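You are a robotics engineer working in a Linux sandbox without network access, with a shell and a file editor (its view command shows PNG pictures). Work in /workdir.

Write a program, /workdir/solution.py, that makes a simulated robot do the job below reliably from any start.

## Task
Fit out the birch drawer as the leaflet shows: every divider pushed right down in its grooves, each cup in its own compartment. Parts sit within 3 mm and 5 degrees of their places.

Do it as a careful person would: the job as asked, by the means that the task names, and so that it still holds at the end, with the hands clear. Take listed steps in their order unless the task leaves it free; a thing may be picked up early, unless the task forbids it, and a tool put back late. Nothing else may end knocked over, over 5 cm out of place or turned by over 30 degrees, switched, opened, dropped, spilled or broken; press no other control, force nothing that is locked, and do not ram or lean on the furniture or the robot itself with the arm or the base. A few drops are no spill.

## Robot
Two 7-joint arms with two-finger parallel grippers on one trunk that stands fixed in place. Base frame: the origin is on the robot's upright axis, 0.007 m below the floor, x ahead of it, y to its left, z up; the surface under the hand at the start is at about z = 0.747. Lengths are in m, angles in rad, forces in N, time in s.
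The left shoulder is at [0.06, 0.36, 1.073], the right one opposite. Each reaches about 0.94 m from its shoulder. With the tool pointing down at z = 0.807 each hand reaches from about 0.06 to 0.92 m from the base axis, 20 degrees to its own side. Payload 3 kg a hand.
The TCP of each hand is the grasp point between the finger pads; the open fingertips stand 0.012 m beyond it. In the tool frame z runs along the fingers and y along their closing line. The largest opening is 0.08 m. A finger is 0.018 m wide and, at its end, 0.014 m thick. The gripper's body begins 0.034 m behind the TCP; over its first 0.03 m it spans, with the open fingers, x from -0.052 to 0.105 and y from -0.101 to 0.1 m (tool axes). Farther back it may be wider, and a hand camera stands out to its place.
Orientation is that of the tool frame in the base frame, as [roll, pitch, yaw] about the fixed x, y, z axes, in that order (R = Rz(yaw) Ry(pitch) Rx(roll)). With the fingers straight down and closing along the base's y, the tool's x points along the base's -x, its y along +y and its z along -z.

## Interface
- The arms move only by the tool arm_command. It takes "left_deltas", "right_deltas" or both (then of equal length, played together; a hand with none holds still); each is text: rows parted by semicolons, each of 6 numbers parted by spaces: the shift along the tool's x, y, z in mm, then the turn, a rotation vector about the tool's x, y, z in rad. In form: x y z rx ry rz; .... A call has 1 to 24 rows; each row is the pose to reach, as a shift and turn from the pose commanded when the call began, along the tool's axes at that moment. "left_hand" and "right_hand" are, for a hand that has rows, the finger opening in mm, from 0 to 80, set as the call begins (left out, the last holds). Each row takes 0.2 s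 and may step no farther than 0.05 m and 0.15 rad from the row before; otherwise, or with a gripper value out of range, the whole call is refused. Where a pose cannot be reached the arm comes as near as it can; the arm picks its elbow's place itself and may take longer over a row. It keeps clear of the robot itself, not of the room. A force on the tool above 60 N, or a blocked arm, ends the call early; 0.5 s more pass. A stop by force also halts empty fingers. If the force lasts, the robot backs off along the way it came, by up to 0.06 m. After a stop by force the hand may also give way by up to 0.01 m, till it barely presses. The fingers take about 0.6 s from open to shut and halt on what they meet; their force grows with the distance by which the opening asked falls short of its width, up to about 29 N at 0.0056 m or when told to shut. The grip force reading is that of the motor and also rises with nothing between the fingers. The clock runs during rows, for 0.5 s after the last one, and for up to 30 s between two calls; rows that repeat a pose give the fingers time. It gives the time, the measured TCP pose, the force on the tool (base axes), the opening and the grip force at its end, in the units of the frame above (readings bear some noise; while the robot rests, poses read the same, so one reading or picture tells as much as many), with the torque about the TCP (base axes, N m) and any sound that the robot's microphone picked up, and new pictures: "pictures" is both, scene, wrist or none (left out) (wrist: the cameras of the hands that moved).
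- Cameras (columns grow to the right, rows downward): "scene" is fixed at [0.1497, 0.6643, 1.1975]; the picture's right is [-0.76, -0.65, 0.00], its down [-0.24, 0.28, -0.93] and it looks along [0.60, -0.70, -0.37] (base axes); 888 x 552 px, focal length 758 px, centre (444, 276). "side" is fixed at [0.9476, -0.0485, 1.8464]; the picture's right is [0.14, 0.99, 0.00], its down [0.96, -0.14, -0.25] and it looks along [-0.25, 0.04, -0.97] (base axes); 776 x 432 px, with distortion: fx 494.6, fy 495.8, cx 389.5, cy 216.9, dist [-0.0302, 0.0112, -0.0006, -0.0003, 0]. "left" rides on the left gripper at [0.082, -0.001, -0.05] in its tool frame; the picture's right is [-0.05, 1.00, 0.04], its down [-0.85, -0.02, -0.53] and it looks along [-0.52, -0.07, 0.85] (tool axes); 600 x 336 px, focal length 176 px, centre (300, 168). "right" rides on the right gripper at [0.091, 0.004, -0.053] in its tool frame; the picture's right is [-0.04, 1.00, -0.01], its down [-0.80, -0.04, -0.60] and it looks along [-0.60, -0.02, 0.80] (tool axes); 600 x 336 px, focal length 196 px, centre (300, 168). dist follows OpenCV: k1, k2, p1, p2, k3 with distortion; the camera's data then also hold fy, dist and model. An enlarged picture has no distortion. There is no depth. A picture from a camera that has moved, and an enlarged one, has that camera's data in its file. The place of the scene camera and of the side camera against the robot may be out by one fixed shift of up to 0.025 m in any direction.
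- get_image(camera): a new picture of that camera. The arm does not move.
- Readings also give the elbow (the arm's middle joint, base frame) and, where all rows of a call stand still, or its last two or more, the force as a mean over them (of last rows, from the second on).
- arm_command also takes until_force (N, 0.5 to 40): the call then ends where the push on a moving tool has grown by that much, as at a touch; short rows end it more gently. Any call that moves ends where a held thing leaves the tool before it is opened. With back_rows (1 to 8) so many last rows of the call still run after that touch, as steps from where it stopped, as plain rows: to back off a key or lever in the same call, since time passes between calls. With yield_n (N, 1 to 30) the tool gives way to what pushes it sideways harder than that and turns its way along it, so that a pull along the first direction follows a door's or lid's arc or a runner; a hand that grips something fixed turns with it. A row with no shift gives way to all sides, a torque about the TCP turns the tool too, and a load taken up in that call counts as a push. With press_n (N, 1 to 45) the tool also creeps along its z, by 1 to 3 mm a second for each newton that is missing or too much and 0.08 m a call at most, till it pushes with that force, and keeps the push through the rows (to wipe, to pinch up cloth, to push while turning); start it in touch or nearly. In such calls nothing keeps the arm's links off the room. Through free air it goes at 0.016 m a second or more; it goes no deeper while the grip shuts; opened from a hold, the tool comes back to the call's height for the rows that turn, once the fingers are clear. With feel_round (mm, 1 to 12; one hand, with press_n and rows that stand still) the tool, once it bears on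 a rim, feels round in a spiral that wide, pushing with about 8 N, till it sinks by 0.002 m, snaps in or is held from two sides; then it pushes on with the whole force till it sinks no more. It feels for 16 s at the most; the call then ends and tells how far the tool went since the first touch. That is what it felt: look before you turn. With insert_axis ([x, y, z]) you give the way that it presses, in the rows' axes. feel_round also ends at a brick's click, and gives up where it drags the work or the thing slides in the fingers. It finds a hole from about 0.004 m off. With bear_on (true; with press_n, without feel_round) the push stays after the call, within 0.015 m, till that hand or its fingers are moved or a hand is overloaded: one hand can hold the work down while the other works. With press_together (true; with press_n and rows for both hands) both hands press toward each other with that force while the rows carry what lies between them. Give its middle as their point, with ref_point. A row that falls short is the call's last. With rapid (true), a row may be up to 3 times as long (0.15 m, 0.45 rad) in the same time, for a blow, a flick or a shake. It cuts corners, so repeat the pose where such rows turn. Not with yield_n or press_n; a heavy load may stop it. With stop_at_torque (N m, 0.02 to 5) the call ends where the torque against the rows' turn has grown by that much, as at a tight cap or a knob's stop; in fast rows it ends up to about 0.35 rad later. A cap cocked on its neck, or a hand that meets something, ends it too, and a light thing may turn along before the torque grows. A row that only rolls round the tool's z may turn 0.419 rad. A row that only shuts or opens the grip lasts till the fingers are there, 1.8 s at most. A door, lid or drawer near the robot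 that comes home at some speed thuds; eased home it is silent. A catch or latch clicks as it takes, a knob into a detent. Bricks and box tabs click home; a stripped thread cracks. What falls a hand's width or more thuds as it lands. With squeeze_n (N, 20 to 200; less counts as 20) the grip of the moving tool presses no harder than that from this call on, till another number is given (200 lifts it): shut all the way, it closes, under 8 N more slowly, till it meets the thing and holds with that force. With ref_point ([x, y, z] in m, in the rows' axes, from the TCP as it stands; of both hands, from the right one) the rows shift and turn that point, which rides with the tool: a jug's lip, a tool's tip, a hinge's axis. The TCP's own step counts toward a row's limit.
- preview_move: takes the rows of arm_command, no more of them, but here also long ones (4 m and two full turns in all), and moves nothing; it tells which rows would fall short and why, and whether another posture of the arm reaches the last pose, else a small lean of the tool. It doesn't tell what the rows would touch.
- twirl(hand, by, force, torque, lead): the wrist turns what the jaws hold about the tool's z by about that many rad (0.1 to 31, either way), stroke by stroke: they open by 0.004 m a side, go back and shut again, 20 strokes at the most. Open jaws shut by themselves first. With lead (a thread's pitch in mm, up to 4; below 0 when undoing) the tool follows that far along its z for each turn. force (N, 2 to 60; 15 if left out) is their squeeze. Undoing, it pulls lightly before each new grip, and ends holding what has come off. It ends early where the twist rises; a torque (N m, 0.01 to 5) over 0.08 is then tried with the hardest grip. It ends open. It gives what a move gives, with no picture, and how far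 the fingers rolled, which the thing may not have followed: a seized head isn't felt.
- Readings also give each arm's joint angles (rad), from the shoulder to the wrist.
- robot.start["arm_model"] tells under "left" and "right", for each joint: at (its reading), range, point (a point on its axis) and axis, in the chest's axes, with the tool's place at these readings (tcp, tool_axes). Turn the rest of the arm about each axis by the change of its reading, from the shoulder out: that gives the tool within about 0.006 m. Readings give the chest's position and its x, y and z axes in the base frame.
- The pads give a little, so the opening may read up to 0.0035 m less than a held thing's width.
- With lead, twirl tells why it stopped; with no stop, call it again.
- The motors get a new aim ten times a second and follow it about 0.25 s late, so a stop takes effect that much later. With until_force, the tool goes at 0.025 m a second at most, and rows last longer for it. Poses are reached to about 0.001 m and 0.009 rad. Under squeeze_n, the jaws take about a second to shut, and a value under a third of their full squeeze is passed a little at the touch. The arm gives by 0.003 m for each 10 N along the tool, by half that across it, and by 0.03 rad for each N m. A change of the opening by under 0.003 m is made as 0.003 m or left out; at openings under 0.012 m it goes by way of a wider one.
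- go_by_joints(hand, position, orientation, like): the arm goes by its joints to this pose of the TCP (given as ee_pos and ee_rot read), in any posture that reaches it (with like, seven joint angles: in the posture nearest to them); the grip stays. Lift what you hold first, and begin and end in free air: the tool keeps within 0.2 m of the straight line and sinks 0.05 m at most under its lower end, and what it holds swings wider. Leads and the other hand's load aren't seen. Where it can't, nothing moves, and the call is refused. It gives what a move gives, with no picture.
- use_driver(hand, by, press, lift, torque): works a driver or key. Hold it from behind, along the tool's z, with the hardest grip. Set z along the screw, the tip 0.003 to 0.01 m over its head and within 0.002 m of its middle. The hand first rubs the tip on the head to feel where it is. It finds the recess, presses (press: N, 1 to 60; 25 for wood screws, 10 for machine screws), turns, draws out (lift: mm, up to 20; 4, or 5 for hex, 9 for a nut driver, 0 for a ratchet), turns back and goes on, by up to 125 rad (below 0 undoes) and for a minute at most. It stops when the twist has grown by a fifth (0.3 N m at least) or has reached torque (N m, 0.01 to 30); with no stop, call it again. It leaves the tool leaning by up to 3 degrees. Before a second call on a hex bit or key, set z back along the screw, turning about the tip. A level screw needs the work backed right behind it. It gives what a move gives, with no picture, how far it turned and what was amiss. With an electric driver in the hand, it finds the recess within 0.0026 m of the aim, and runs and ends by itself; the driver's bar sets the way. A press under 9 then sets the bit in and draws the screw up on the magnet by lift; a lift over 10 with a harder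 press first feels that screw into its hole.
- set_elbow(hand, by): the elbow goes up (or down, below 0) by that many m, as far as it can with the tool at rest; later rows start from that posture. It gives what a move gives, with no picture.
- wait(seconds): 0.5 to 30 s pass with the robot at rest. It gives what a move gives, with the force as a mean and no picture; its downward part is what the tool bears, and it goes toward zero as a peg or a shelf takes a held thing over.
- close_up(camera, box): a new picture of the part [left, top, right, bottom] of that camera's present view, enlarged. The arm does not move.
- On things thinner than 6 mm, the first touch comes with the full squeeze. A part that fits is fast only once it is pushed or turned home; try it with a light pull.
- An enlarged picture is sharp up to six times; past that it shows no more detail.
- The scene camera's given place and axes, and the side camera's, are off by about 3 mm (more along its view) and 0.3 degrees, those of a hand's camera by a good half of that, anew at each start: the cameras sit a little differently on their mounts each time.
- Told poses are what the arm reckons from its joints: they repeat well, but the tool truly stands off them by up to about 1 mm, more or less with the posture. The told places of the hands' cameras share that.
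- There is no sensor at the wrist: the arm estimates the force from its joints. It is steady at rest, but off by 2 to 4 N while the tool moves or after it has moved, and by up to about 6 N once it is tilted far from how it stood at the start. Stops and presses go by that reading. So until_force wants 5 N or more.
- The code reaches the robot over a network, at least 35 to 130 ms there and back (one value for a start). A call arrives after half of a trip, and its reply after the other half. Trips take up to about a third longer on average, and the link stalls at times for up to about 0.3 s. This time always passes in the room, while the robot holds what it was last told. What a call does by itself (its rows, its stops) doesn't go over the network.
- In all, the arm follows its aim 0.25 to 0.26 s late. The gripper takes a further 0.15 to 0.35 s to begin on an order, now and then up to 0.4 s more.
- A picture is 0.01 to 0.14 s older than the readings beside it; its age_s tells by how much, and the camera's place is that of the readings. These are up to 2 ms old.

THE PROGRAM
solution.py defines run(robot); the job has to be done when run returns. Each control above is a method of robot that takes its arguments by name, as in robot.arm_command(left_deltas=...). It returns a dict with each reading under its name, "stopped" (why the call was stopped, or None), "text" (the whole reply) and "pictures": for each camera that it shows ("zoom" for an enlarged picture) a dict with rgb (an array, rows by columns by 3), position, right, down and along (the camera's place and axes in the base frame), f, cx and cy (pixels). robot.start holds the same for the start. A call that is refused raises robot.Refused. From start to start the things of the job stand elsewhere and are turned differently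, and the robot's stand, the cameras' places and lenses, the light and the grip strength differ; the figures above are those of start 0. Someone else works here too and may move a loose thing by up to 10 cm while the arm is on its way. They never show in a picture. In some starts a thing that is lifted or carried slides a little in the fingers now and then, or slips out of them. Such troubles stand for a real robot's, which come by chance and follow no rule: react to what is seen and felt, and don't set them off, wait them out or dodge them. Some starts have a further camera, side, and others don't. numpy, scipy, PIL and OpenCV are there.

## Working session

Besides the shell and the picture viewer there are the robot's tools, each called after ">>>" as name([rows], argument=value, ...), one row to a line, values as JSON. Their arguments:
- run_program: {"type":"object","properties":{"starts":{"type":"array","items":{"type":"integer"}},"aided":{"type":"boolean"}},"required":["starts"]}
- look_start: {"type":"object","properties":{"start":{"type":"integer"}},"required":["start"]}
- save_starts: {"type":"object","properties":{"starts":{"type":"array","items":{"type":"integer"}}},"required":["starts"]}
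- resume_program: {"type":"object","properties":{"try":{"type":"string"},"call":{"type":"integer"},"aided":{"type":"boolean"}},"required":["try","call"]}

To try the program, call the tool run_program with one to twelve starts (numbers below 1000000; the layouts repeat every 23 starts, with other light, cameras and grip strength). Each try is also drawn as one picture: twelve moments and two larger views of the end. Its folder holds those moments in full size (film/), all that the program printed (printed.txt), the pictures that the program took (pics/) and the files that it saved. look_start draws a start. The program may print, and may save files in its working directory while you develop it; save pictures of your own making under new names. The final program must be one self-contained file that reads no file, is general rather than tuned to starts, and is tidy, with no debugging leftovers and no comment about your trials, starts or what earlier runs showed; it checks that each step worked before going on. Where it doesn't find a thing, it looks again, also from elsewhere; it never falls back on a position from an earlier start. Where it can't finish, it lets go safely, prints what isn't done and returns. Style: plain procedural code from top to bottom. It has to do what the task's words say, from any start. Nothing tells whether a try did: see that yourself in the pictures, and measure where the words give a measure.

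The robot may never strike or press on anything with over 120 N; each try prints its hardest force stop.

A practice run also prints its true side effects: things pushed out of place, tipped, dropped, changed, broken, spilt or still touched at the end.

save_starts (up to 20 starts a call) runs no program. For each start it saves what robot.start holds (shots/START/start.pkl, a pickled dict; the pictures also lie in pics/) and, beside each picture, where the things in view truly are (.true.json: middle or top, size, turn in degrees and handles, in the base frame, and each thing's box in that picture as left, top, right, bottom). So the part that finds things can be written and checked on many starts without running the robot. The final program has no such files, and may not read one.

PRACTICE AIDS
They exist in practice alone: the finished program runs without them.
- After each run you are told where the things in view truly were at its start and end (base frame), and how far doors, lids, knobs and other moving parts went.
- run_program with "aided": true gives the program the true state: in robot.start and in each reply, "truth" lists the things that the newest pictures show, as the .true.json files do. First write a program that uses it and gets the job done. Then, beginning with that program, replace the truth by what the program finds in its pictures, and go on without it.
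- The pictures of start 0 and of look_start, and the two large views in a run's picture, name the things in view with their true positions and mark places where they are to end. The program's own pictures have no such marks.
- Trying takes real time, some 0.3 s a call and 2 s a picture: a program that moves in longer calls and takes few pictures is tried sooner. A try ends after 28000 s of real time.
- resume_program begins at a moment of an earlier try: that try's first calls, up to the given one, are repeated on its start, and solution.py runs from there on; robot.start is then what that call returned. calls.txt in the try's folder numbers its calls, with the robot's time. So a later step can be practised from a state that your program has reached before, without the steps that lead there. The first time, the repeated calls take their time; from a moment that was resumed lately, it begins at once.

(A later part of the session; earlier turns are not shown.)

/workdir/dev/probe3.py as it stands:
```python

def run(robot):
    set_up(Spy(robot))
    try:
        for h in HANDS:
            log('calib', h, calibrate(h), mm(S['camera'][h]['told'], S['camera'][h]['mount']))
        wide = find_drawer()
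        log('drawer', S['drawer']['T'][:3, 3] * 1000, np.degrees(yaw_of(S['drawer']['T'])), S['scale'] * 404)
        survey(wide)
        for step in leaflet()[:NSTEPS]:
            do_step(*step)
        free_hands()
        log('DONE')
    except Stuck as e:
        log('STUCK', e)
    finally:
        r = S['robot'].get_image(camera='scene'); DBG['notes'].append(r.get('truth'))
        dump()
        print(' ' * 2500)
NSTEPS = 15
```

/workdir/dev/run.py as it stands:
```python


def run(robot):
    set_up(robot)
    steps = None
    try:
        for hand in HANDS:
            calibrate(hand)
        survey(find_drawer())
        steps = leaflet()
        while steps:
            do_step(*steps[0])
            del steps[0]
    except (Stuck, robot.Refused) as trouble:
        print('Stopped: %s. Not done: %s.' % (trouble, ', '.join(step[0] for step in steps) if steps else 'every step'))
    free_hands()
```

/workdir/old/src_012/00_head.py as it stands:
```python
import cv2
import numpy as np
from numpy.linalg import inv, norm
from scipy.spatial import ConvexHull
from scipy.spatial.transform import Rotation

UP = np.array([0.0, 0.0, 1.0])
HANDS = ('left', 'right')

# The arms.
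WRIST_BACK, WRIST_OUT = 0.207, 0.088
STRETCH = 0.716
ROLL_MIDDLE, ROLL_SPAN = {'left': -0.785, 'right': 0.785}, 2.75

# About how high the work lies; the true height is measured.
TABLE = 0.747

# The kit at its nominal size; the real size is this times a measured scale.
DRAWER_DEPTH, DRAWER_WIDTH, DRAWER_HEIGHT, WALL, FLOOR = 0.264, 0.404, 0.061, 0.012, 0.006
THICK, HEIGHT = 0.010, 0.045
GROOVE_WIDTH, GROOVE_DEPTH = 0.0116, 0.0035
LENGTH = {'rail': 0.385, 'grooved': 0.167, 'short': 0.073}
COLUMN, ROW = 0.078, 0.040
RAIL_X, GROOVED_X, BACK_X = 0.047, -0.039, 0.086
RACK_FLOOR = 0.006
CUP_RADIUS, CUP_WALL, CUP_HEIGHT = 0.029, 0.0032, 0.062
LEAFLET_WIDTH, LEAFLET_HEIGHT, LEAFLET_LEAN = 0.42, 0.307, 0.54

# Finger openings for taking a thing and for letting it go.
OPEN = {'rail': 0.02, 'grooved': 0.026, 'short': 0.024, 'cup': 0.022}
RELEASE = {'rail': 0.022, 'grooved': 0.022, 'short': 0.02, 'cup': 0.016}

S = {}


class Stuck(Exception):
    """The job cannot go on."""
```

```bash
cd /workdir; ls; ls dev src; wc -l src/*.py dev/run.py; cat dev/build.sh dev/bd.sh
```

```text
dev
old
pics
runs
shots
solution.py
src
start0
dev:
a.png
a1.png
a2.png
a3.png
a4.png
a5.png
a6.png
a7.png
a8.png
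b1.png
b2.png
b3.png
b4.png
b5.png
b6.png
b7.png
b8.png
base.py
bd.sh
build.sh
bundle.py
cache
cache.py
cases.py
col.py
debug.py
depths.py
drawers.pkl
drops.py
ed.py
ev.sh
fallen.py
first.py
fk.py
found69.pkl
found70.pkl
found71.pkl
found72.pkl
found74.pkl
found75.pkl
found76.pkl
found77.pkl
found78.pkl
found79.pkl
found80.pkl
found97.pkl
found_042_start138_182.pkl
found_042_start138_43.pkl
found_042_start138_552.pkl
found_042_start139_226.pkl
found_042_start139_59.pkl
found_042_start139_646.pkl
found_042_start140_431.pkl
found_042_start140_44.pkl
found_042_start141_83.pkl
found_042_start142_200.pkl
found_042_start142_50.pkl
found_042_start142_527.pkl
found_042_start142_978.pkl
found_042_start149_466.pkl
found_042_start149_57.pkl
found_042_start149_842.pkl
ft.py
ft.sh
jt.py
lib.py
m.png
m2.png
mont.py
p.sh
plantest.py
probe1.py
probe11.py
probe2.py
probe3.py
probe4.py
probe5.py
probe6.py
probe7.py
probe8.py
probe9.py
q.sh
r.sh
rb.sh
rec.py
rec2.py
rec3.py
resurvey.py
run.py
show.py
showfound.py
spans.py
state.py
sub.py
t1.py
t10.py
t11.py
t12.py
t13.py
t14.py
t15.py
t16.py
t17.py
t18.py
t19.py
t2.py
t20.py
t21.py
t22.py
t23.py
t24.py
t25.py
t26.py
t27.py
t28.py
t29.py
t3.py
t30.py
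t4.py
t5.py
t6.py
t7.py
t8.py
t9.py
tr.py
truepose.py
util.py
why.py

src:
00_head.py
10_motion.py
20_vision.py
30_look.py
40_plan.py
50_work.py
80_setup.py
   61 src/00_head.py
  195 src/10_motion.py
  321 src/20_vision.py
  407 src/30_look.py
  228 src/40_plan.py
  502 src/50_work.py
   15 src/80_setup.py
   16 dev/run.py
 1745 total
#!/bin/bash
cd /workdir && cat src/*.py dev/debug.py ${1:-dev/probe3.py} > solution.py && python3 -m pyflakes solution.py 2>/dev/null; python3 -c "import ast;ast.parse(open('/workdir/solution.py').read())"
#!/bin/bash
# bd.sh "settings" : build with deliberate drops
cd /workdir; (cat dev/drops.py dev/probe3.py; echo "$1") > /tmp/pd.py; dev/build.sh /tmp/pd.py
```

```bash
cd /workdir; cat src/00_head.py src/10_motion.py
```

```text
from itertools import permutations

import cv2
import numpy as np
from numpy.linalg import inv, norm
from scipy.ndimage import gaussian_filter
from scipy.spatial import ConvexHull
from scipy.spatial.distance import cdist
from scipy.spatial.transform import Rotation

UP = np.array([0.0, 0.0, 1.0])
HANDS = ('left', 'right')

# The arms.
UPPER_ARM, FOREARM, FOREARM_KINK, WRIST_BACK, WRIST_OUT = 0.327, 0.393, 0.21, 0.207, 0.088
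STRETCH = 0.716
ARM_STIFFNESS, HARDEST_PUSH = 3300, 56
ROLL_MIDDLE, ROLL_SPAN = {'left': -0.785, 'right': 0.785}, 2.75

# The edges of a shut finger that its camera sees, in the tool's axes.
FINGER_EDGES = np.array([[[9, 2, 9.54], [9, 13, 9.54]], [[9, 9.4, -4], [9, 9.4, 8.5]], [[9, 14.29, -4], [9, 14.29, 8.5]],
                         [[-9, 1, -5.48], [-9, 5.5, -5.48]], [[-7, 8.46, -5.48], [7, 8.46, -5.48]]]) / 1000

# About how high the work lies; the true height is measured.
TABLE = 0.747

# Nothing is put down nearer to the robot than this.
NEAREST = 0.34

# The kit at its nominal size; the real size is this times a measured scale.
DRAWER_DEPTH, DRAWER_WIDTH, DRAWER_HEIGHT, WALL, FLOOR = 0.264, 0.404, 0.061, 0.012, 0.006
THICK, HEIGHT = 0.010, 0.045
GROOVE_WIDTH, GROOVE_DEPTH = 0.0116, 0.0035
LENGTH = {'rail': 0.385, 'grooved': 0.167, 'short': 0.073}
COLUMN, ROW = 0.078, 0.040
RAIL_X, GROOVED_X, BACK_X = 0.047, -0.039, 0.086
RACK_FLOOR, RACK_TOP = 0.006, 0.016
CUP_RADIUS, CUP_WALL, CUP_HEIGHT = 0.029, 0.0032, 0.062
LEAFLET_WIDTH, LEAFLET_HEIGHT, LEAFLET_FOOT, LEAFLET_LEAN = 0.42, 0.307, 0.005, np.pi / 6

# How much wider than a thing the fingers open to take it and to let it go.
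TAKING_PLAY = {'rail': 0.010, 'grooved': 0.016, 'short': 0.014, 'cup': 0.018}
LEAVING_PLAY = {'rail': 0.012, 'grooved': 0.012, 'short': 0.010, 'cup': 0.012}

# Where a board can be taken, counted from its middle.
GRIP_OFFSETS = {'rail': (0, 0.022, 0.058, 0.078, 0.098, 0.136, 0.158, 0.18), 'grooved': (0.02, 0.058), 'short': (0, 0.012, 0.022)}

COUNT = {'rail': 1, 'grooved': 4, 'short': 7, 'cup': 3}
HUES = (80, 80, 12)
BLUENESS = {'red cup': -0.36, 'white cup': -0.03, 'blue cup': 0.24}

S = {}


class Setback(Exception):
    """A step went wrong and can be tried again after a fresh look."""


class Stuck(Exception):
    """The job cannot go on."""


# ---------------------------------------------------------------- poses

def turn(vector):
    return Rotation.from_rotvec(vector).as_matrix()


def pose(position, axes=np.eye(3)):
    T = np.zeros(np.shape(position)[:-1] + (4, 4))
    T[..., :3, :3], T[..., :3, 3], T[..., 3, 3] = axes, position, 1
    return T


def upright(x, y, z, yaw):
    return pose([x, y, z], turn(UP * yaw))


def carry(T, points):
    return np.asarray(points, float) @ T[:3, :3].T + T[:3, 3]


def shifted(T, shift):
    return pose(T[:3, 3] + shift, T[:3, :3])


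def at_height(T, z):
    return shifted(T, UP * (z - T[2, 3]))


def yaw_of(T):
    return np.arctan2(T[1, 0], T[0, 0])


def wrap(angle, period=2 * np.pi):
    return (angle + period / 2) % period - period / 2


def gap(A, B):
    """Shift and turn that lead from pose A to pose B, in A's axes."""
    D = inv(A) @ B
    return D[:3, 3], Rotation.from_matrix(D[:3, :3]).as_rotvec()


def between(A, B, share):
    shift, spin = gap(A, B)
    return A @ pose(shift * share, turn(spin * share))


def tool_axes(yaw, pitch=0.0, roll=0.0):
    """Fingers down, the camera facing along yaw; a positive pitch lifts the camera."""
    angles = np.stack(np.broadcast_arrays(yaw, roll, pitch), -1)
    return Rotation.from_euler('ZXY', angles).as_matrix() * [-1, 1, -1]


# ---------------------------------------------------------------- arms

def other(hand):
    return HANDS[hand == 'left']


def side_of(hand):
    return 1 if hand == 'left' else -1


def posture(hand, T):
    """For a tool pose, or a stack of them: the way from shoulder to wrist, its length, and the last joint's roll."""
    z = T[..., :3, 2]
    arm = T[..., :3, 3] - WRIST_BACK * z - S['shoulder'][hand]
    inward = (arm * z).sum(-1, keepdims=True) * z - arm
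    inward /= norm(inward, axis=-1, keepdims=True)
    arm += WRIST_OUT * inward
    roll = np.arctan2((inward * T[..., :3, 1]).sum(-1), (inward * T[..., :3, 0]).sum(-1))
    return arm, norm(arm, axis=-1), wrap(roll - ROLL_MIDDLE[hand]) + ROLL_MIDDLE[hand]


def bend(hand, T):
    """The sine of the angle by which the tool points under the line of the forearm."""
    arm, distance, _ = posture(hand, T)
    corner = np.arccos(np.minimum((distance ** 2 + FOREARM ** 2 - UPPER_ARM ** 2) / (2 * distance * FOREARM), 1))
    dip = corner + FOREARM_KINK - np.arcsin(arm[..., 2] / distance)
    outward = (T[..., :2, 2] * arm[..., :2]).sum(-1) / norm(arm[..., :2], axis=-1)
    return -outward * np.sin(dip) - T[..., 2, 2] * np.cos(dip)


def reaches(hand, T, stretch=STRETCH):
    arm, distance, roll = posture(hand, T)
    raised = (arm[..., 2] + S['shoulder'][hand][2] > S['table'] + 0.14) & (T[..., 2, 2] < -0.35)
    return (0.26 < distance) & (distance < stretch) & (abs(roll - ROLL_MIDDLE[hand]) < ROLL_SPAN) & raised


def tool(hand):
    reading = S['reading']
    return pose(reading[hand + '_ee_pos'], Rotation.from_euler('xyz', reading[hand + '_ee_rot']).as_matrix())


def opening(hand):
    return S['reading'][hand + '_grip_width']


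def load(hand):
    return S['reading'][hand + '_force'][2]


def send(hand, poses, width=None, touching=False, **options):
    """One call with a row for each pose. True if all rows ran."""
    aim = S['aim'][hand]
    rows = []
    for T in poses:
        shift, spin = gap(aim, T)
        rows.append(' '.join('%.5f' % v for v in np.r_[shift * 1000, spin]))
    if width is not None:
        options[hand + '_hand'] = float(np.clip(width * 1000, 0, 80))
    options[hand + '_deltas'] = '; '.join(rows)
    reading = S['reading'] = S['robot'].arm_command(**options)
    whole = reading['stopped'] is None and 'out of reach' not in reading['text']
    if not whole or 'press_n' in options:
        S['aim'][hand], S['trust'][hand] = tool(hand), 0
    elif touching:
        S['aim'][hand] = poses[-1]
    else:
        # The commanded pose is not told: it is averaged from where the free arm comes to rest.
        astray = norm(gap(poses[-1], tool(hand))[0]) > 0.004
        S['trust'][hand] = 1 if astray else min(S['trust'][hand] + 1, 5)
        S['aim'][hand] = between(poses[-1], tool(hand), 1 / S['trust'][hand])
    return whole


def move(hand, *waypoints, step=0.045, rest=0, **options):
    """Straight lines through the waypoints, then `rest` rows at rest. True if it got there."""
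    poses = [S['aim'][hand]]
    for T in waypoints:
        start = poses[-1]
        shift, spin = gap(start, T)
        count = max(1, int(np.ceil(max(norm(shift) / step, norm(spin) / 0.125))))
        poses += [between(start, T, (i + 1) / count) for i in range(count)]
    poses = poses[1:] + poses[-1:] * rest
    for first in range(0, len(poses), 24):
        if not send(hand, poses[first:first + 24], **options):
            return False
    return True


def twisted(hand):
    return abs(S['reading'][hand + '_joint angles'][2]) > 0.75


def straighten(hand, height):
    """Move by move the elbow drifts out, where there may be a wall, and the upper arm twists.
    This undoes both, the twist only in free air at that height. False if the arm was stopped."""
    x, y, _ = posture(hand, tool(hand))[0]
    if abs((S['reading'][hand + '_elbow'] - S['shoulder'][hand]) @ [-y, x, 0]) > 0.06 * np.hypot(x, y):
        S['reading'] = S['robot'].set_elbow(hand=hand, by=0.2)
    if not twisted(hand):
        return True
    if S['aim'][hand][2, 3] < height - 0.002 and not move(hand, at_height(S['aim'][hand], height)):
        return False
    reading = S['reading']
    joints = reading[hand + '_joint angles']
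    like = [float(-side_of(hand) * np.arctan2(y, x)), float(joints[1] * np.cos(joints[2])), 0, *joints[3:]]
    try:
        S['reading'] = S['robot'].go_by_joints(hand=hand, position=reading[hand + '_ee_pos'], orientation=reading[hand + '_ee_rot'], like=like)
    except S['robot'].Refused:
        log('UNTWIST REFUSED', joints)
        return True
    log('   untwist', hand, np.array(joints), np.array(S['reading'][hand + '_joint angles']), mm(S['aim'][hand], tool(hand)))
    S['aim'][hand], S['trust'][hand] = tool(hand), 0
    return S['reading']['stopped'] is None


def travel(hand, goal, height, rest=0, width=None):
    """Up to the height, across with the wrist turning the way its joint allows, and down to the goal."""
    start = S['aim'][hand]
    ends = [at_height(T, max(T[2, 3], height)) for T in (start, goal)]
    yaws, leans = [], []
    for T in ends:
        lean = Rotation.align_vectors([T[:3, 2]], [-UP])[0]
        yaw = yaw_of(pose(np.zeros(3), -lean.as_matrix().T @ T[:3, :3]))
        dx, dy, _ = T[:3, 3] - S['shoulder'][hand]
        unwound = np.arctan2(dy, dx) + posture(hand, T)[2]
        yaws.append(unwound + wrap(yaw - unwound))
        leans.append(lean.as_rotvec())
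    sweep = np.hypot(yaws[1] - yaws[0], norm(leans[1] - leans[0]))
    count = max(1, int(np.ceil(max(norm(ends[1][:3, 3] - ends[0][:3, 3]) / 0.044, sweep / 0.115))))
    waypoints = ends[:1] if start[2, 3] < height - 0.002 else []
    for share in np.linspace(0, 1, count + 1)[1:]:
        position, yaw, lean = ((1 - share) * a + share * b for a, b in ([T[:3, 3] for T in ends], yaws, leans))
        waypoints.append(pose(position, turn(lean) @ tool_axes(yaw)))
    while straighten(hand, height):
        leg = 3 if twisted(hand) else 8
        if len(waypoints) < leg + 4:
            return move(hand, *waypoints, goal, rest=rest, width=width)
        if not move(hand, *waypoints[:leg], width=width, touching=True):
            break
        del waypoints[:leg]
    return False
```

```bash
cd /workdir; cat src/20_vision.py
```

```text
# ---------------------------------------------------------------- shapes

def grooved_line(start, end, grooves):
    """Corners from start to end, with grooves cut to the left at these distances from the middle."""
    start, end = np.array(start), np.array(end)
    along = (end - start) / norm(end - start)
    deep = np.array([-along[1], along[0]]) * GROOVE_DEPTH
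    corners = [start]
    for at in sorted(grooves):
        near, far = ((start + end) / 2 + along * (at + side * GROOVE_WIDTH / 2) for side in (-1, 1))
        corners += [near, near + deep, far + deep, far]
    return corners


def ring(corners, z):
    points = np.c_[corners, np.full(len(corners), z)]
    return np.stack([points, np.roll(points, -1, 0)], 1)


def prism(corners, bottom, top):
    low, high = ring(corners, bottom), ring(corners, top)
    return np.concatenate([high, low, np.stack([low[:, 0], high[:, 0]], 1)])


def rectangle(x, y):
    return np.array([[-x, -y], [x, -y], [x, y], [-x, y]])


def make_shapes():
    """Edges and solid boxes of each kind of thing, about the middle of its underside."""
    columns, rows = COLUMN * np.array([-1.5, -0.5, 0.5, 1.5]), ROW * np.array([-1, 0, 1])
    shapes = {}
    for kind, grooves in (('rail', columns), ('grooved', rows), ('short', np.zeros(0))):
        x, y = LENGTH[kind] / 2, THICK / 2
        corners = grooved_line([-x, -y], [x, -y], grooves) + [[x, -y]] + grooved_line([x, y], [-x, y], grooves) + [[-x, y]]
        starts, ends = np.r_[-x, grooves + GROOVE_WIDTH / 2], np.r_[grooves - GROOVE_WIDTH / 2, x]
        boxes = [[[a, -y, 0], [b, y, HEIGHT]] for a, b in zip(starts, ends)]
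        boxes.append([[-x, GROOVE_DEPTH - y, 0], [x, y - GROOVE_DEPTH, HEIGHT]])
        shapes[kind] = {'edges': prism(corners, 0, HEIGHT), 'boxes': np.array(boxes)}

    a, b, top = DRAWER_DEPTH / 2, DRAWER_WIDTH / 2, DRAWER_HEIGHT
    x, y = a - WALL, b - WALL
    sides = np.r_[GROOVED_X + rows, RAIL_X]
    inner = (grooved_line([-x, -y], [-x, y], columns) + grooved_line([-x, y], [x, y], sides)
             + grooved_line([x, y], [x, -y], columns) + grooved_line([x, -y], [-x, -y], -sides))
    boxes = [[[-a, -b, 0], [a, b, FLOOR]]]
    for side in (-1, 1):
        boxes.append([[side * (x + GROOVE_DEPTH), -b, 0], [side * a, b, top]])
        boxes.append([[-a, side * (y + GROOVE_DEPTH), 0], [a, side * b, top]])
        for u, v in zip(np.r_[-b, columns + GROOVE_WIDTH / 2], np.r_[columns - GROOVE_WIDTH / 2, b]):
            boxes.append([[side * x, u, 0], [side * a, v, top]])
        for u, v in zip(np.r_[-a, sides + GROOVE_WIDTH / 2], np.r_[sides - GROOVE_WIDTH / 2, a]):
            boxes.append([[u, side * y, 0], [v, side * b, top]])
    outer = prism(rectangle(a, b), 0, top)
    shapes['drawer'] = {'edges': np.concatenate([outer, prism(inner, FLOOR, top)]), 'boxes': np.sort(boxes, 1)}

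    angles = np.linspace(0, 2 * np.pi, 48, endpoint=False)
    circle = np.c_[np.cos(angles), np.sin(angles)]
    rings = ((CUP_RADIUS, CUP_HEIGHT), (CUP_RADIUS - CUP_WALL, CUP_HEIGHT), (CUP_RADIUS - 0.0006, 0.0006))
    shapes['cup'] = {'edges': np.concatenate([ring(circle * radius, z) for radius, z in rings]),
                     'boxes': np.array([[[-u, -v, 0], [u, v, CUP_HEIGHT]] for u, v in circle[2:11:2] * CUP_RADIUS])}

    y, z = LEAFLET_WIDTH / 2, LEAFLET_HEIGHT
    shapes['leaflet'] = {'edges': np.roll(ring([[-y, 0], [y, 0], [y, z], [-y, z]], 0), 1, 2), 'boxes': np.array([[[0, -y, 0], [0.1, y, z]]])}
    return shapes


SHAPES = make_shapes()


def shape(kind, scale=None):
    scale = 1 if kind == 'leaflet' else scale or S['scale']
    return SHAPES[kind]['edges'] * scale, SHAPES[kind]['boxes'] * scale


def skin(kind, count=300):
    """Points all over a thing's hull, and the normals there."""
    hull = ConvexHull(shape(kind)[0][:, 0])
    triangles = hull.points[hull.simplices]
    areas = np.cumsum(norm(np.cross(*np.diff(triangles, axis=1).swapaxes(0, 1)), axis=1))
    pick = np.searchsorted(areas, (np.arange(count) + 0.5) / count * areas[-1])
    shares = np.diff(np.sort(np.outer(np.arange(count), [0.7549, 0.5698]) % 1), prepend=0, append=1)
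    return (shares[..., None] * triangles[pick]).sum(1), hull.equations[pick, :3]


def along_edges(edges, counts):
    """So many evenly spread points on each edge, and the edge's direction at each."""
    index = np.repeat(np.arange(len(edges)), counts)
    share = (np.arange(len(index)) - np.repeat(np.cumsum(counts) - counts, counts) + 0.5) / counts[index]
    run = (edges[:, 1] - edges[:, 0])[index]
    return edges[index, 0] + run * share[:, None], run / norm(run, axis=1, keepdims=True)


def finger_boxes(width):
    parts = ((0, 0.0145, -0.007, 0.0105), (0.005, 0.021, -0.017, -0.008), (0.011, 0.027, -0.035, -0.017))
    return np.sort([[[-0.0095, side * (width / 2 + inner), back], [0.0095, side * (width / 2 + outer), front]]
                    for side in (-1, 1) for inner, outer, back, front in parts], 1)


def hand_boxes(width):
    """Boxes round all that the hand hides from its camera, in the tool's axes."""
    body = [[[-0.022, -0.102, -0.11], [0.022, 0.102, -0.034]], [[-0.052, -0.018, -0.08], [-0.022, 0.018, -0.034]]]
    return np.concatenate([body, finger_boxes(width) + [[-0.001], [0.001]]])


# ---------------------------------------------------------------- pictures

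def eye_of(picture):
    axes = Rotation.from_matrix(np.c_[picture['right'], picture['down'], picture['along']]).as_matrix()
    return pose(picture['position'], axes)


def project(view, points):
    """Pixel places of points, counted so that the first pixel's middle is 0."""
    local = carry(inv(view['eye']), points)
    return local[..., :2] / np.maximum(local[..., 2:], 1e-4) * view['f'] + view['centre'] - 0.5


def in_frame(view, pixels, margin=0):
    return ((pixels > margin) & (pixels < np.array(view['image'].shape[1::-1]) - 1 - margin)).all(-1)


def read_pixels(image, pixels):
    flat = np.clip(pixels, -10, 10000).astype(np.float32).reshape(len(pixels), -1, 2)
    values = cv2.remap(image, flat, None, cv2.INTER_LINEAR, borderMode=cv2.BORDER_REPLICATE)
    return values.reshape(pixels.shape[:-1] + image.shape[2:])


def solid(thing):
    return thing['T'], shape(thing['kind'])[1]


def free_sight(view, points, solids):
    """The share of the way to each point that is clear of the camera's own hand and the solids."""
    share = np.ones(len(points))
    for T, boxes in list(solids) + view['blinds']:
        eye = carry(inv(T), view['eye'][:3, 3])
        rays, met = carry(inv(T), points) - eye + 1e-12, np.arange(len(points))
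        for group in (np.array([[boxes[:, 0].min(0), boxes[:, 1].max(0)]]), boxes):
            low, high = ((bound - eye).T[..., None] / rays[met].T[:, None] for bound in (group[:, 0] + 0.0001, group[:, 1] - 0.0001))
            enter, leave = np.minimum(low, high).max(0), np.maximum(low, high).min(0)
            first = np.where((enter < leave) & (leave > 0), enter, 1).min(0)
            met, first = met[first < 1], first[first < 1]
        share[met] = np.minimum(share[met], first)
    return share


def hidden(view, points, solids):
    return free_sight(view, points, solids) < 1


def depth_map(view, solids):
    """For every second pixel: how deep, up to a metre, the view is free."""
    v, u = np.mgrid[:view['image'].shape[0]:2, :view['image'].shape[1]:2] + 0.5
    rays = np.c_[(np.c_[u.ravel(), v.ravel()] - view['centre']) / view['f'], np.ones(u.size)]
    return free_sight(view, carry(view['eye'], rays), solids).reshape(u.shape)


def hues(view, colours):
    """The cells, by redness, blueness and brightness, of these colours; the drawer's own is the same for both cameras."""
    logs = np.log((colours + 1) / S['camera'][view['hand']]['tint'])
    cells = np.clip(logs @ [[25, 0, 1], [-25, -25, 1], [0, 25, 1]] + [30, 30, 9], 0, np.subtract(HUES, 1))
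    return np.ravel_multi_index(np.moveaxis(cells.astype(int), -1, 0), HUES)


def edge_field(image, blur=0.8):
    """Edges as doubled directions (cos, sin), nearly 1 long on the crest of any clear edge."""
    image = cv2.GaussianBlur(image, (0, 0), blur)
    gx, gy = (cv2.Scharr(image, cv2.CV_32F, *order) / 32 for order in ((1, 0), (0, 1)))
    field = np.dstack([(gx * gx - gy * gy).sum(2), (2 * gx * gy).sum(2)])
    power = norm(field, axis=2) + 1e-9
    strength = np.sqrt(power)
    crest = cv2.dilate(strength, np.ones((3, 3), np.uint8))
    weight = (strength / crest) ** 2 * strength / (strength + 2.5)
    return (field * (weight / power)[..., None]).astype(np.float32)


def doubled(directions):
    """Doubled direction of the normal to lines with these directions."""
    angle = 2 * np.arctan2(directions[..., 1], directions[..., 0])
    return -np.stack([np.cos(angle), np.sin(angle)], -1)


def detect(views, outline, z, centre, half, yaws, pitch, count=1, solids=()):
    """Best places (score, x, y, yaw) for a level outline at height z, within `half` of the centre."""
    radius = int(norm(outline[..., :2], axis=2).max() / pitch) + 2
    xs, ys = (c + pitch * np.arange(-int(h / pitch) - radius, int(h / pitch) + radius + 1) for c, h in zip(centre, half))
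    grid = np.dstack(np.broadcast_arrays(xs[None], ys[:, None], z))
    total, number = 0, 0.2
    for view in views:
        pixels, rays = project(view, grid), view['eye'][:3, 3] - grid
        coarse = grid[::3, ::3]
        seen = in_frame(view, pixels[::3, ::3], 4)
        seen[seen] = ~hidden(view, coarse[seen], solids)
        weight = (cv2.resize(seen.astype(np.float32), grid.shape[1::-1]) > 0.9) * (rays[..., 2] / norm(rays, axis=2)) ** 4
        shrink = pitch * view['f'] / rays[0, 0, 2]
        image = cv2.GaussianBlur(view['image'], (0, 0), 0.3 * shrink) if shrink > 1.3 else view['image']
        total += edge_field(read_pixels(image, pixels), 0.6) * (weight * read_pixels(view['unclaimed'], pixels))[..., None]
        number += weight
    field = (total / number[..., None]).astype(np.float32)

    lengths = norm(outline[:, 1] - outline[:, 0], axis=1)
    counts = np.ceil(lengths / (0.25 * pitch)).astype(int)
    points, directions = along_edges(outline, counts)
    weights = np.repeat(lengths / counts, counts)
    lengthwise = np.abs(directions[:, 0]) > 0.707
    best, best_yaw = np.zeros((2, len(ys) - 2 * radius, len(xs) - 2 * radius))
    for yaw in yaws:
        R = turn(UP * yaw)
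        cells = np.rint(points @ R.T / pitch).astype(int) + radius
        score = 1
        for group in (lengthwise, ~lengthwise):
            kernel = np.zeros((2 * radius + 1, 2 * radius + 1, 2), np.float32)
            marks = doubled(directions[group] @ R.T) * (weights[group] / weights[group].sum())[:, None]
            np.add.at(kernel, (cells[group, 1], cells[group, 0]), marks)
            score = score * np.maximum(cv2.matchTemplate(field, kernel, cv2.TM_CCORR) + 0.02, 0)
        best_yaw[score > best] = yaw
        best = np.maximum(best, score)
    rows, columns = np.nonzero(best == cv2.dilate(best, np.ones((5, 5), np.uint8)))
    order = np.argsort(-best[rows, columns])[:count]
    return [(np.sqrt(best[r, c]), xs[c + radius], ys[r + radius], best_yaw[r, c]) for r, c in zip(rows[order], columns[order])]


def visible_marks(view, edges, T, solids, spacing=4.0):
    """Points and directions, a few pixels apart, on those edges of a thing at T that the view shows."""
    lengths = norm(edges[:, 1] - edges[:, 0], axis=1)
    nearest = norm(carry(T, edges.mean(1)) - view['eye'][:3, 3], axis=1)
    counts = np.clip(lengths * view['f'] / nearest / spacing + 0.3, 1, 250).astype(int)
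    points, directions = along_edges(edges, counts)
    pixels = project(view, carry(T, points))
    stride = norm(project(view, carry(T, points + directions * np.repeat(lengths / np.maximum(counts, 1), counts)[:, None])) - pixels, axis=1)
    keep = in_frame(view, pixels, 4) & (np.diff(np.floor(np.cumsum(np.minimum(stride / spacing, 1))), prepend=0) > 0)
    keep[keep] = ~hidden(view, carry(T, points[keep]), solids)
    return points[keep], directions[keep]


def find_edges(view, points, directions, reach):
    """For points on edges: how far off, in pixels, the picture has edges, how strong they are,
    and by how many pixels each point's edge moves with the point."""
    pixels = project(view, points)
    tangent = project(view, points + 1e-4 * directions) - pixels
    tangent /= norm(tangent, axis=1, keepdims=True) + 1e-12
    normal = tangent[:, ::-1] * [-1, 1]
    slope = np.stack([((project(view, points + 1e-5 * axis) - pixels) * normal).sum(1) / 1e-5 for axis in np.eye(3)], 1)
    steps = np.arange(-reach - 1.5, reach + 1.6, 0.5)
    spots = pixels[:, None, None] + steps[:, None, None] * normal[:, None, None] + np.array([[-1.2], [0], [1.2]]) * tangent[:, None, None]
    profile = read_pixels(view['smooth'], spots).mean(2)
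    rise = norm(profile[:, 2:] - profile[:, :-2], axis=2)
    before, here, after = rise[:, :-2], rise[:, 1:-1], rise[:, 2:]
    crest = (here > before) & (here >= after) & (here > 2.0)
    offsets = steps[2:-2] + 0.25 * (after - before) / np.maximum(2 * here - before - after, 1e-6)
    return np.where(crest, offsets, 0), np.where(crest, here, 0), slope


def fit_edges(views, edges, boxes, T, give, reach=3.0, solids=()):
    """Moves a shape from T till its edges lie on those in the views. `give` tells how far it may
    shift and turn along its own axes, and grow. Gives pose, growth and the share of edges found."""
    give = np.array(give, float) + 1e-9
    moved, growth, share = np.zeros(7), 1.0, 0.0
    for width in (reach, max(0.6 * reach, 1.5), 1.5, 1.0):
        offsets, strengths, slopes = [], [], []
        for view in views:
            points, directions = visible_marks(view, edges * growth, T, list(solids) + [(T, boxes * growth)])
            if len(points):
                offset, strength, slope = find_edges(view, carry(T, points), directions @ T[:3, :3].T, np.ceil(2 * width))
                slope = slope @ T[:3, :3]
                offsets.append(offset)
                strengths.append(strength)
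                slopes.append(np.c_[slope, np.cross(points, slope), (points * slope).sum(1)])
        if sum(map(len, offsets)) < 12:
            return T, growth, 0.0
        offsets, strengths, J = np.vstack(offsets), np.vstack(strengths), np.vstack(slopes) * give
        trust = strengths / (strengths + 6)
        step, each = np.zeros(7), np.arange(len(J))
        for _ in range(5):
            misses = offsets - (J @ step)[:, None]
            merit = trust / (1 + (misses / width) ** 2) ** 2
            pick = merit.argmax(1)
            weight = merit[each, pick] * 4 / width ** 2
            step = np.linalg.solve(J.T @ (J * weight[:, None]) + np.eye(7), J.T @ (weight * offsets[each, pick]) - moved)
        moved += step
        T = T @ pose((step * give)[:3], turn((step * give)[3:6]))
        growth *= 1 + step[6] * give[6]
        share = ((np.abs(misses) < 0.9) & (strengths > 2.5)).any(1).mean()
    return T, growth, share


def agreement(view, T, points, directions, shifts=0):
    """For each mark of a thing at T: nearly 1 where the view has an edge that runs its way."""
    tangents = project(view, carry(T, points + 1e-4 * directions)) - project(view, carry(T, points))
    return (read_pixels(view['field'], project(view, carry(T, points + shifts))) * doubled(tangents)).sum(-1)


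def best_shift(views, edges, boxes, T, shifts, solids=()):
    """The score and the pose, among T shifted along its own axes, whose edges lie best on those in the views."""
    total, count = np.zeros(len(shifts)), 1e-9
    for view in views:
        points, directions = visible_marks(view, edges, T, list(solids) + [(T, boxes)], spacing=8.0)
        if len(points):
            total, count = total + agreement(view, T, points, directions, shifts[:, None]).sum(1), count + len(points)
    return total.max() / count, T @ pose(shifts[total.argmax()])


def softened(view, blur):
    return dict(view, field=cv2.GaussianBlur(view['field'], (0, 0), blur))


def read_chart(view, chart, points):
    """What a chart of every second pixel holds for each point, given in the camera's axes; 0 for those out of sight."""
    depth, (rows, columns) = np.maximum(points[..., 2, :], 1e-4), view['depth'].shape
    u, v = ((points[..., k, :] / depth * view['f'] + view['centre'][k]).astype(int) // 2 for k in (0, 1))
    seen = (u >= 0) & (u < columns) & (v >= 0) & (v < rows)
    cells = (v * columns + u) * seen
    return view[chart].take(cells) * (seen & (depth < view['depth'].take(cells) + 0.002))


def lattice(halves, step):
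    axes = [np.arange(-round(half / step), round(half / step) + 1) * step for half in halves]
    return np.stack(np.meshgrid(*axes), -1).reshape(-1, 3)
```

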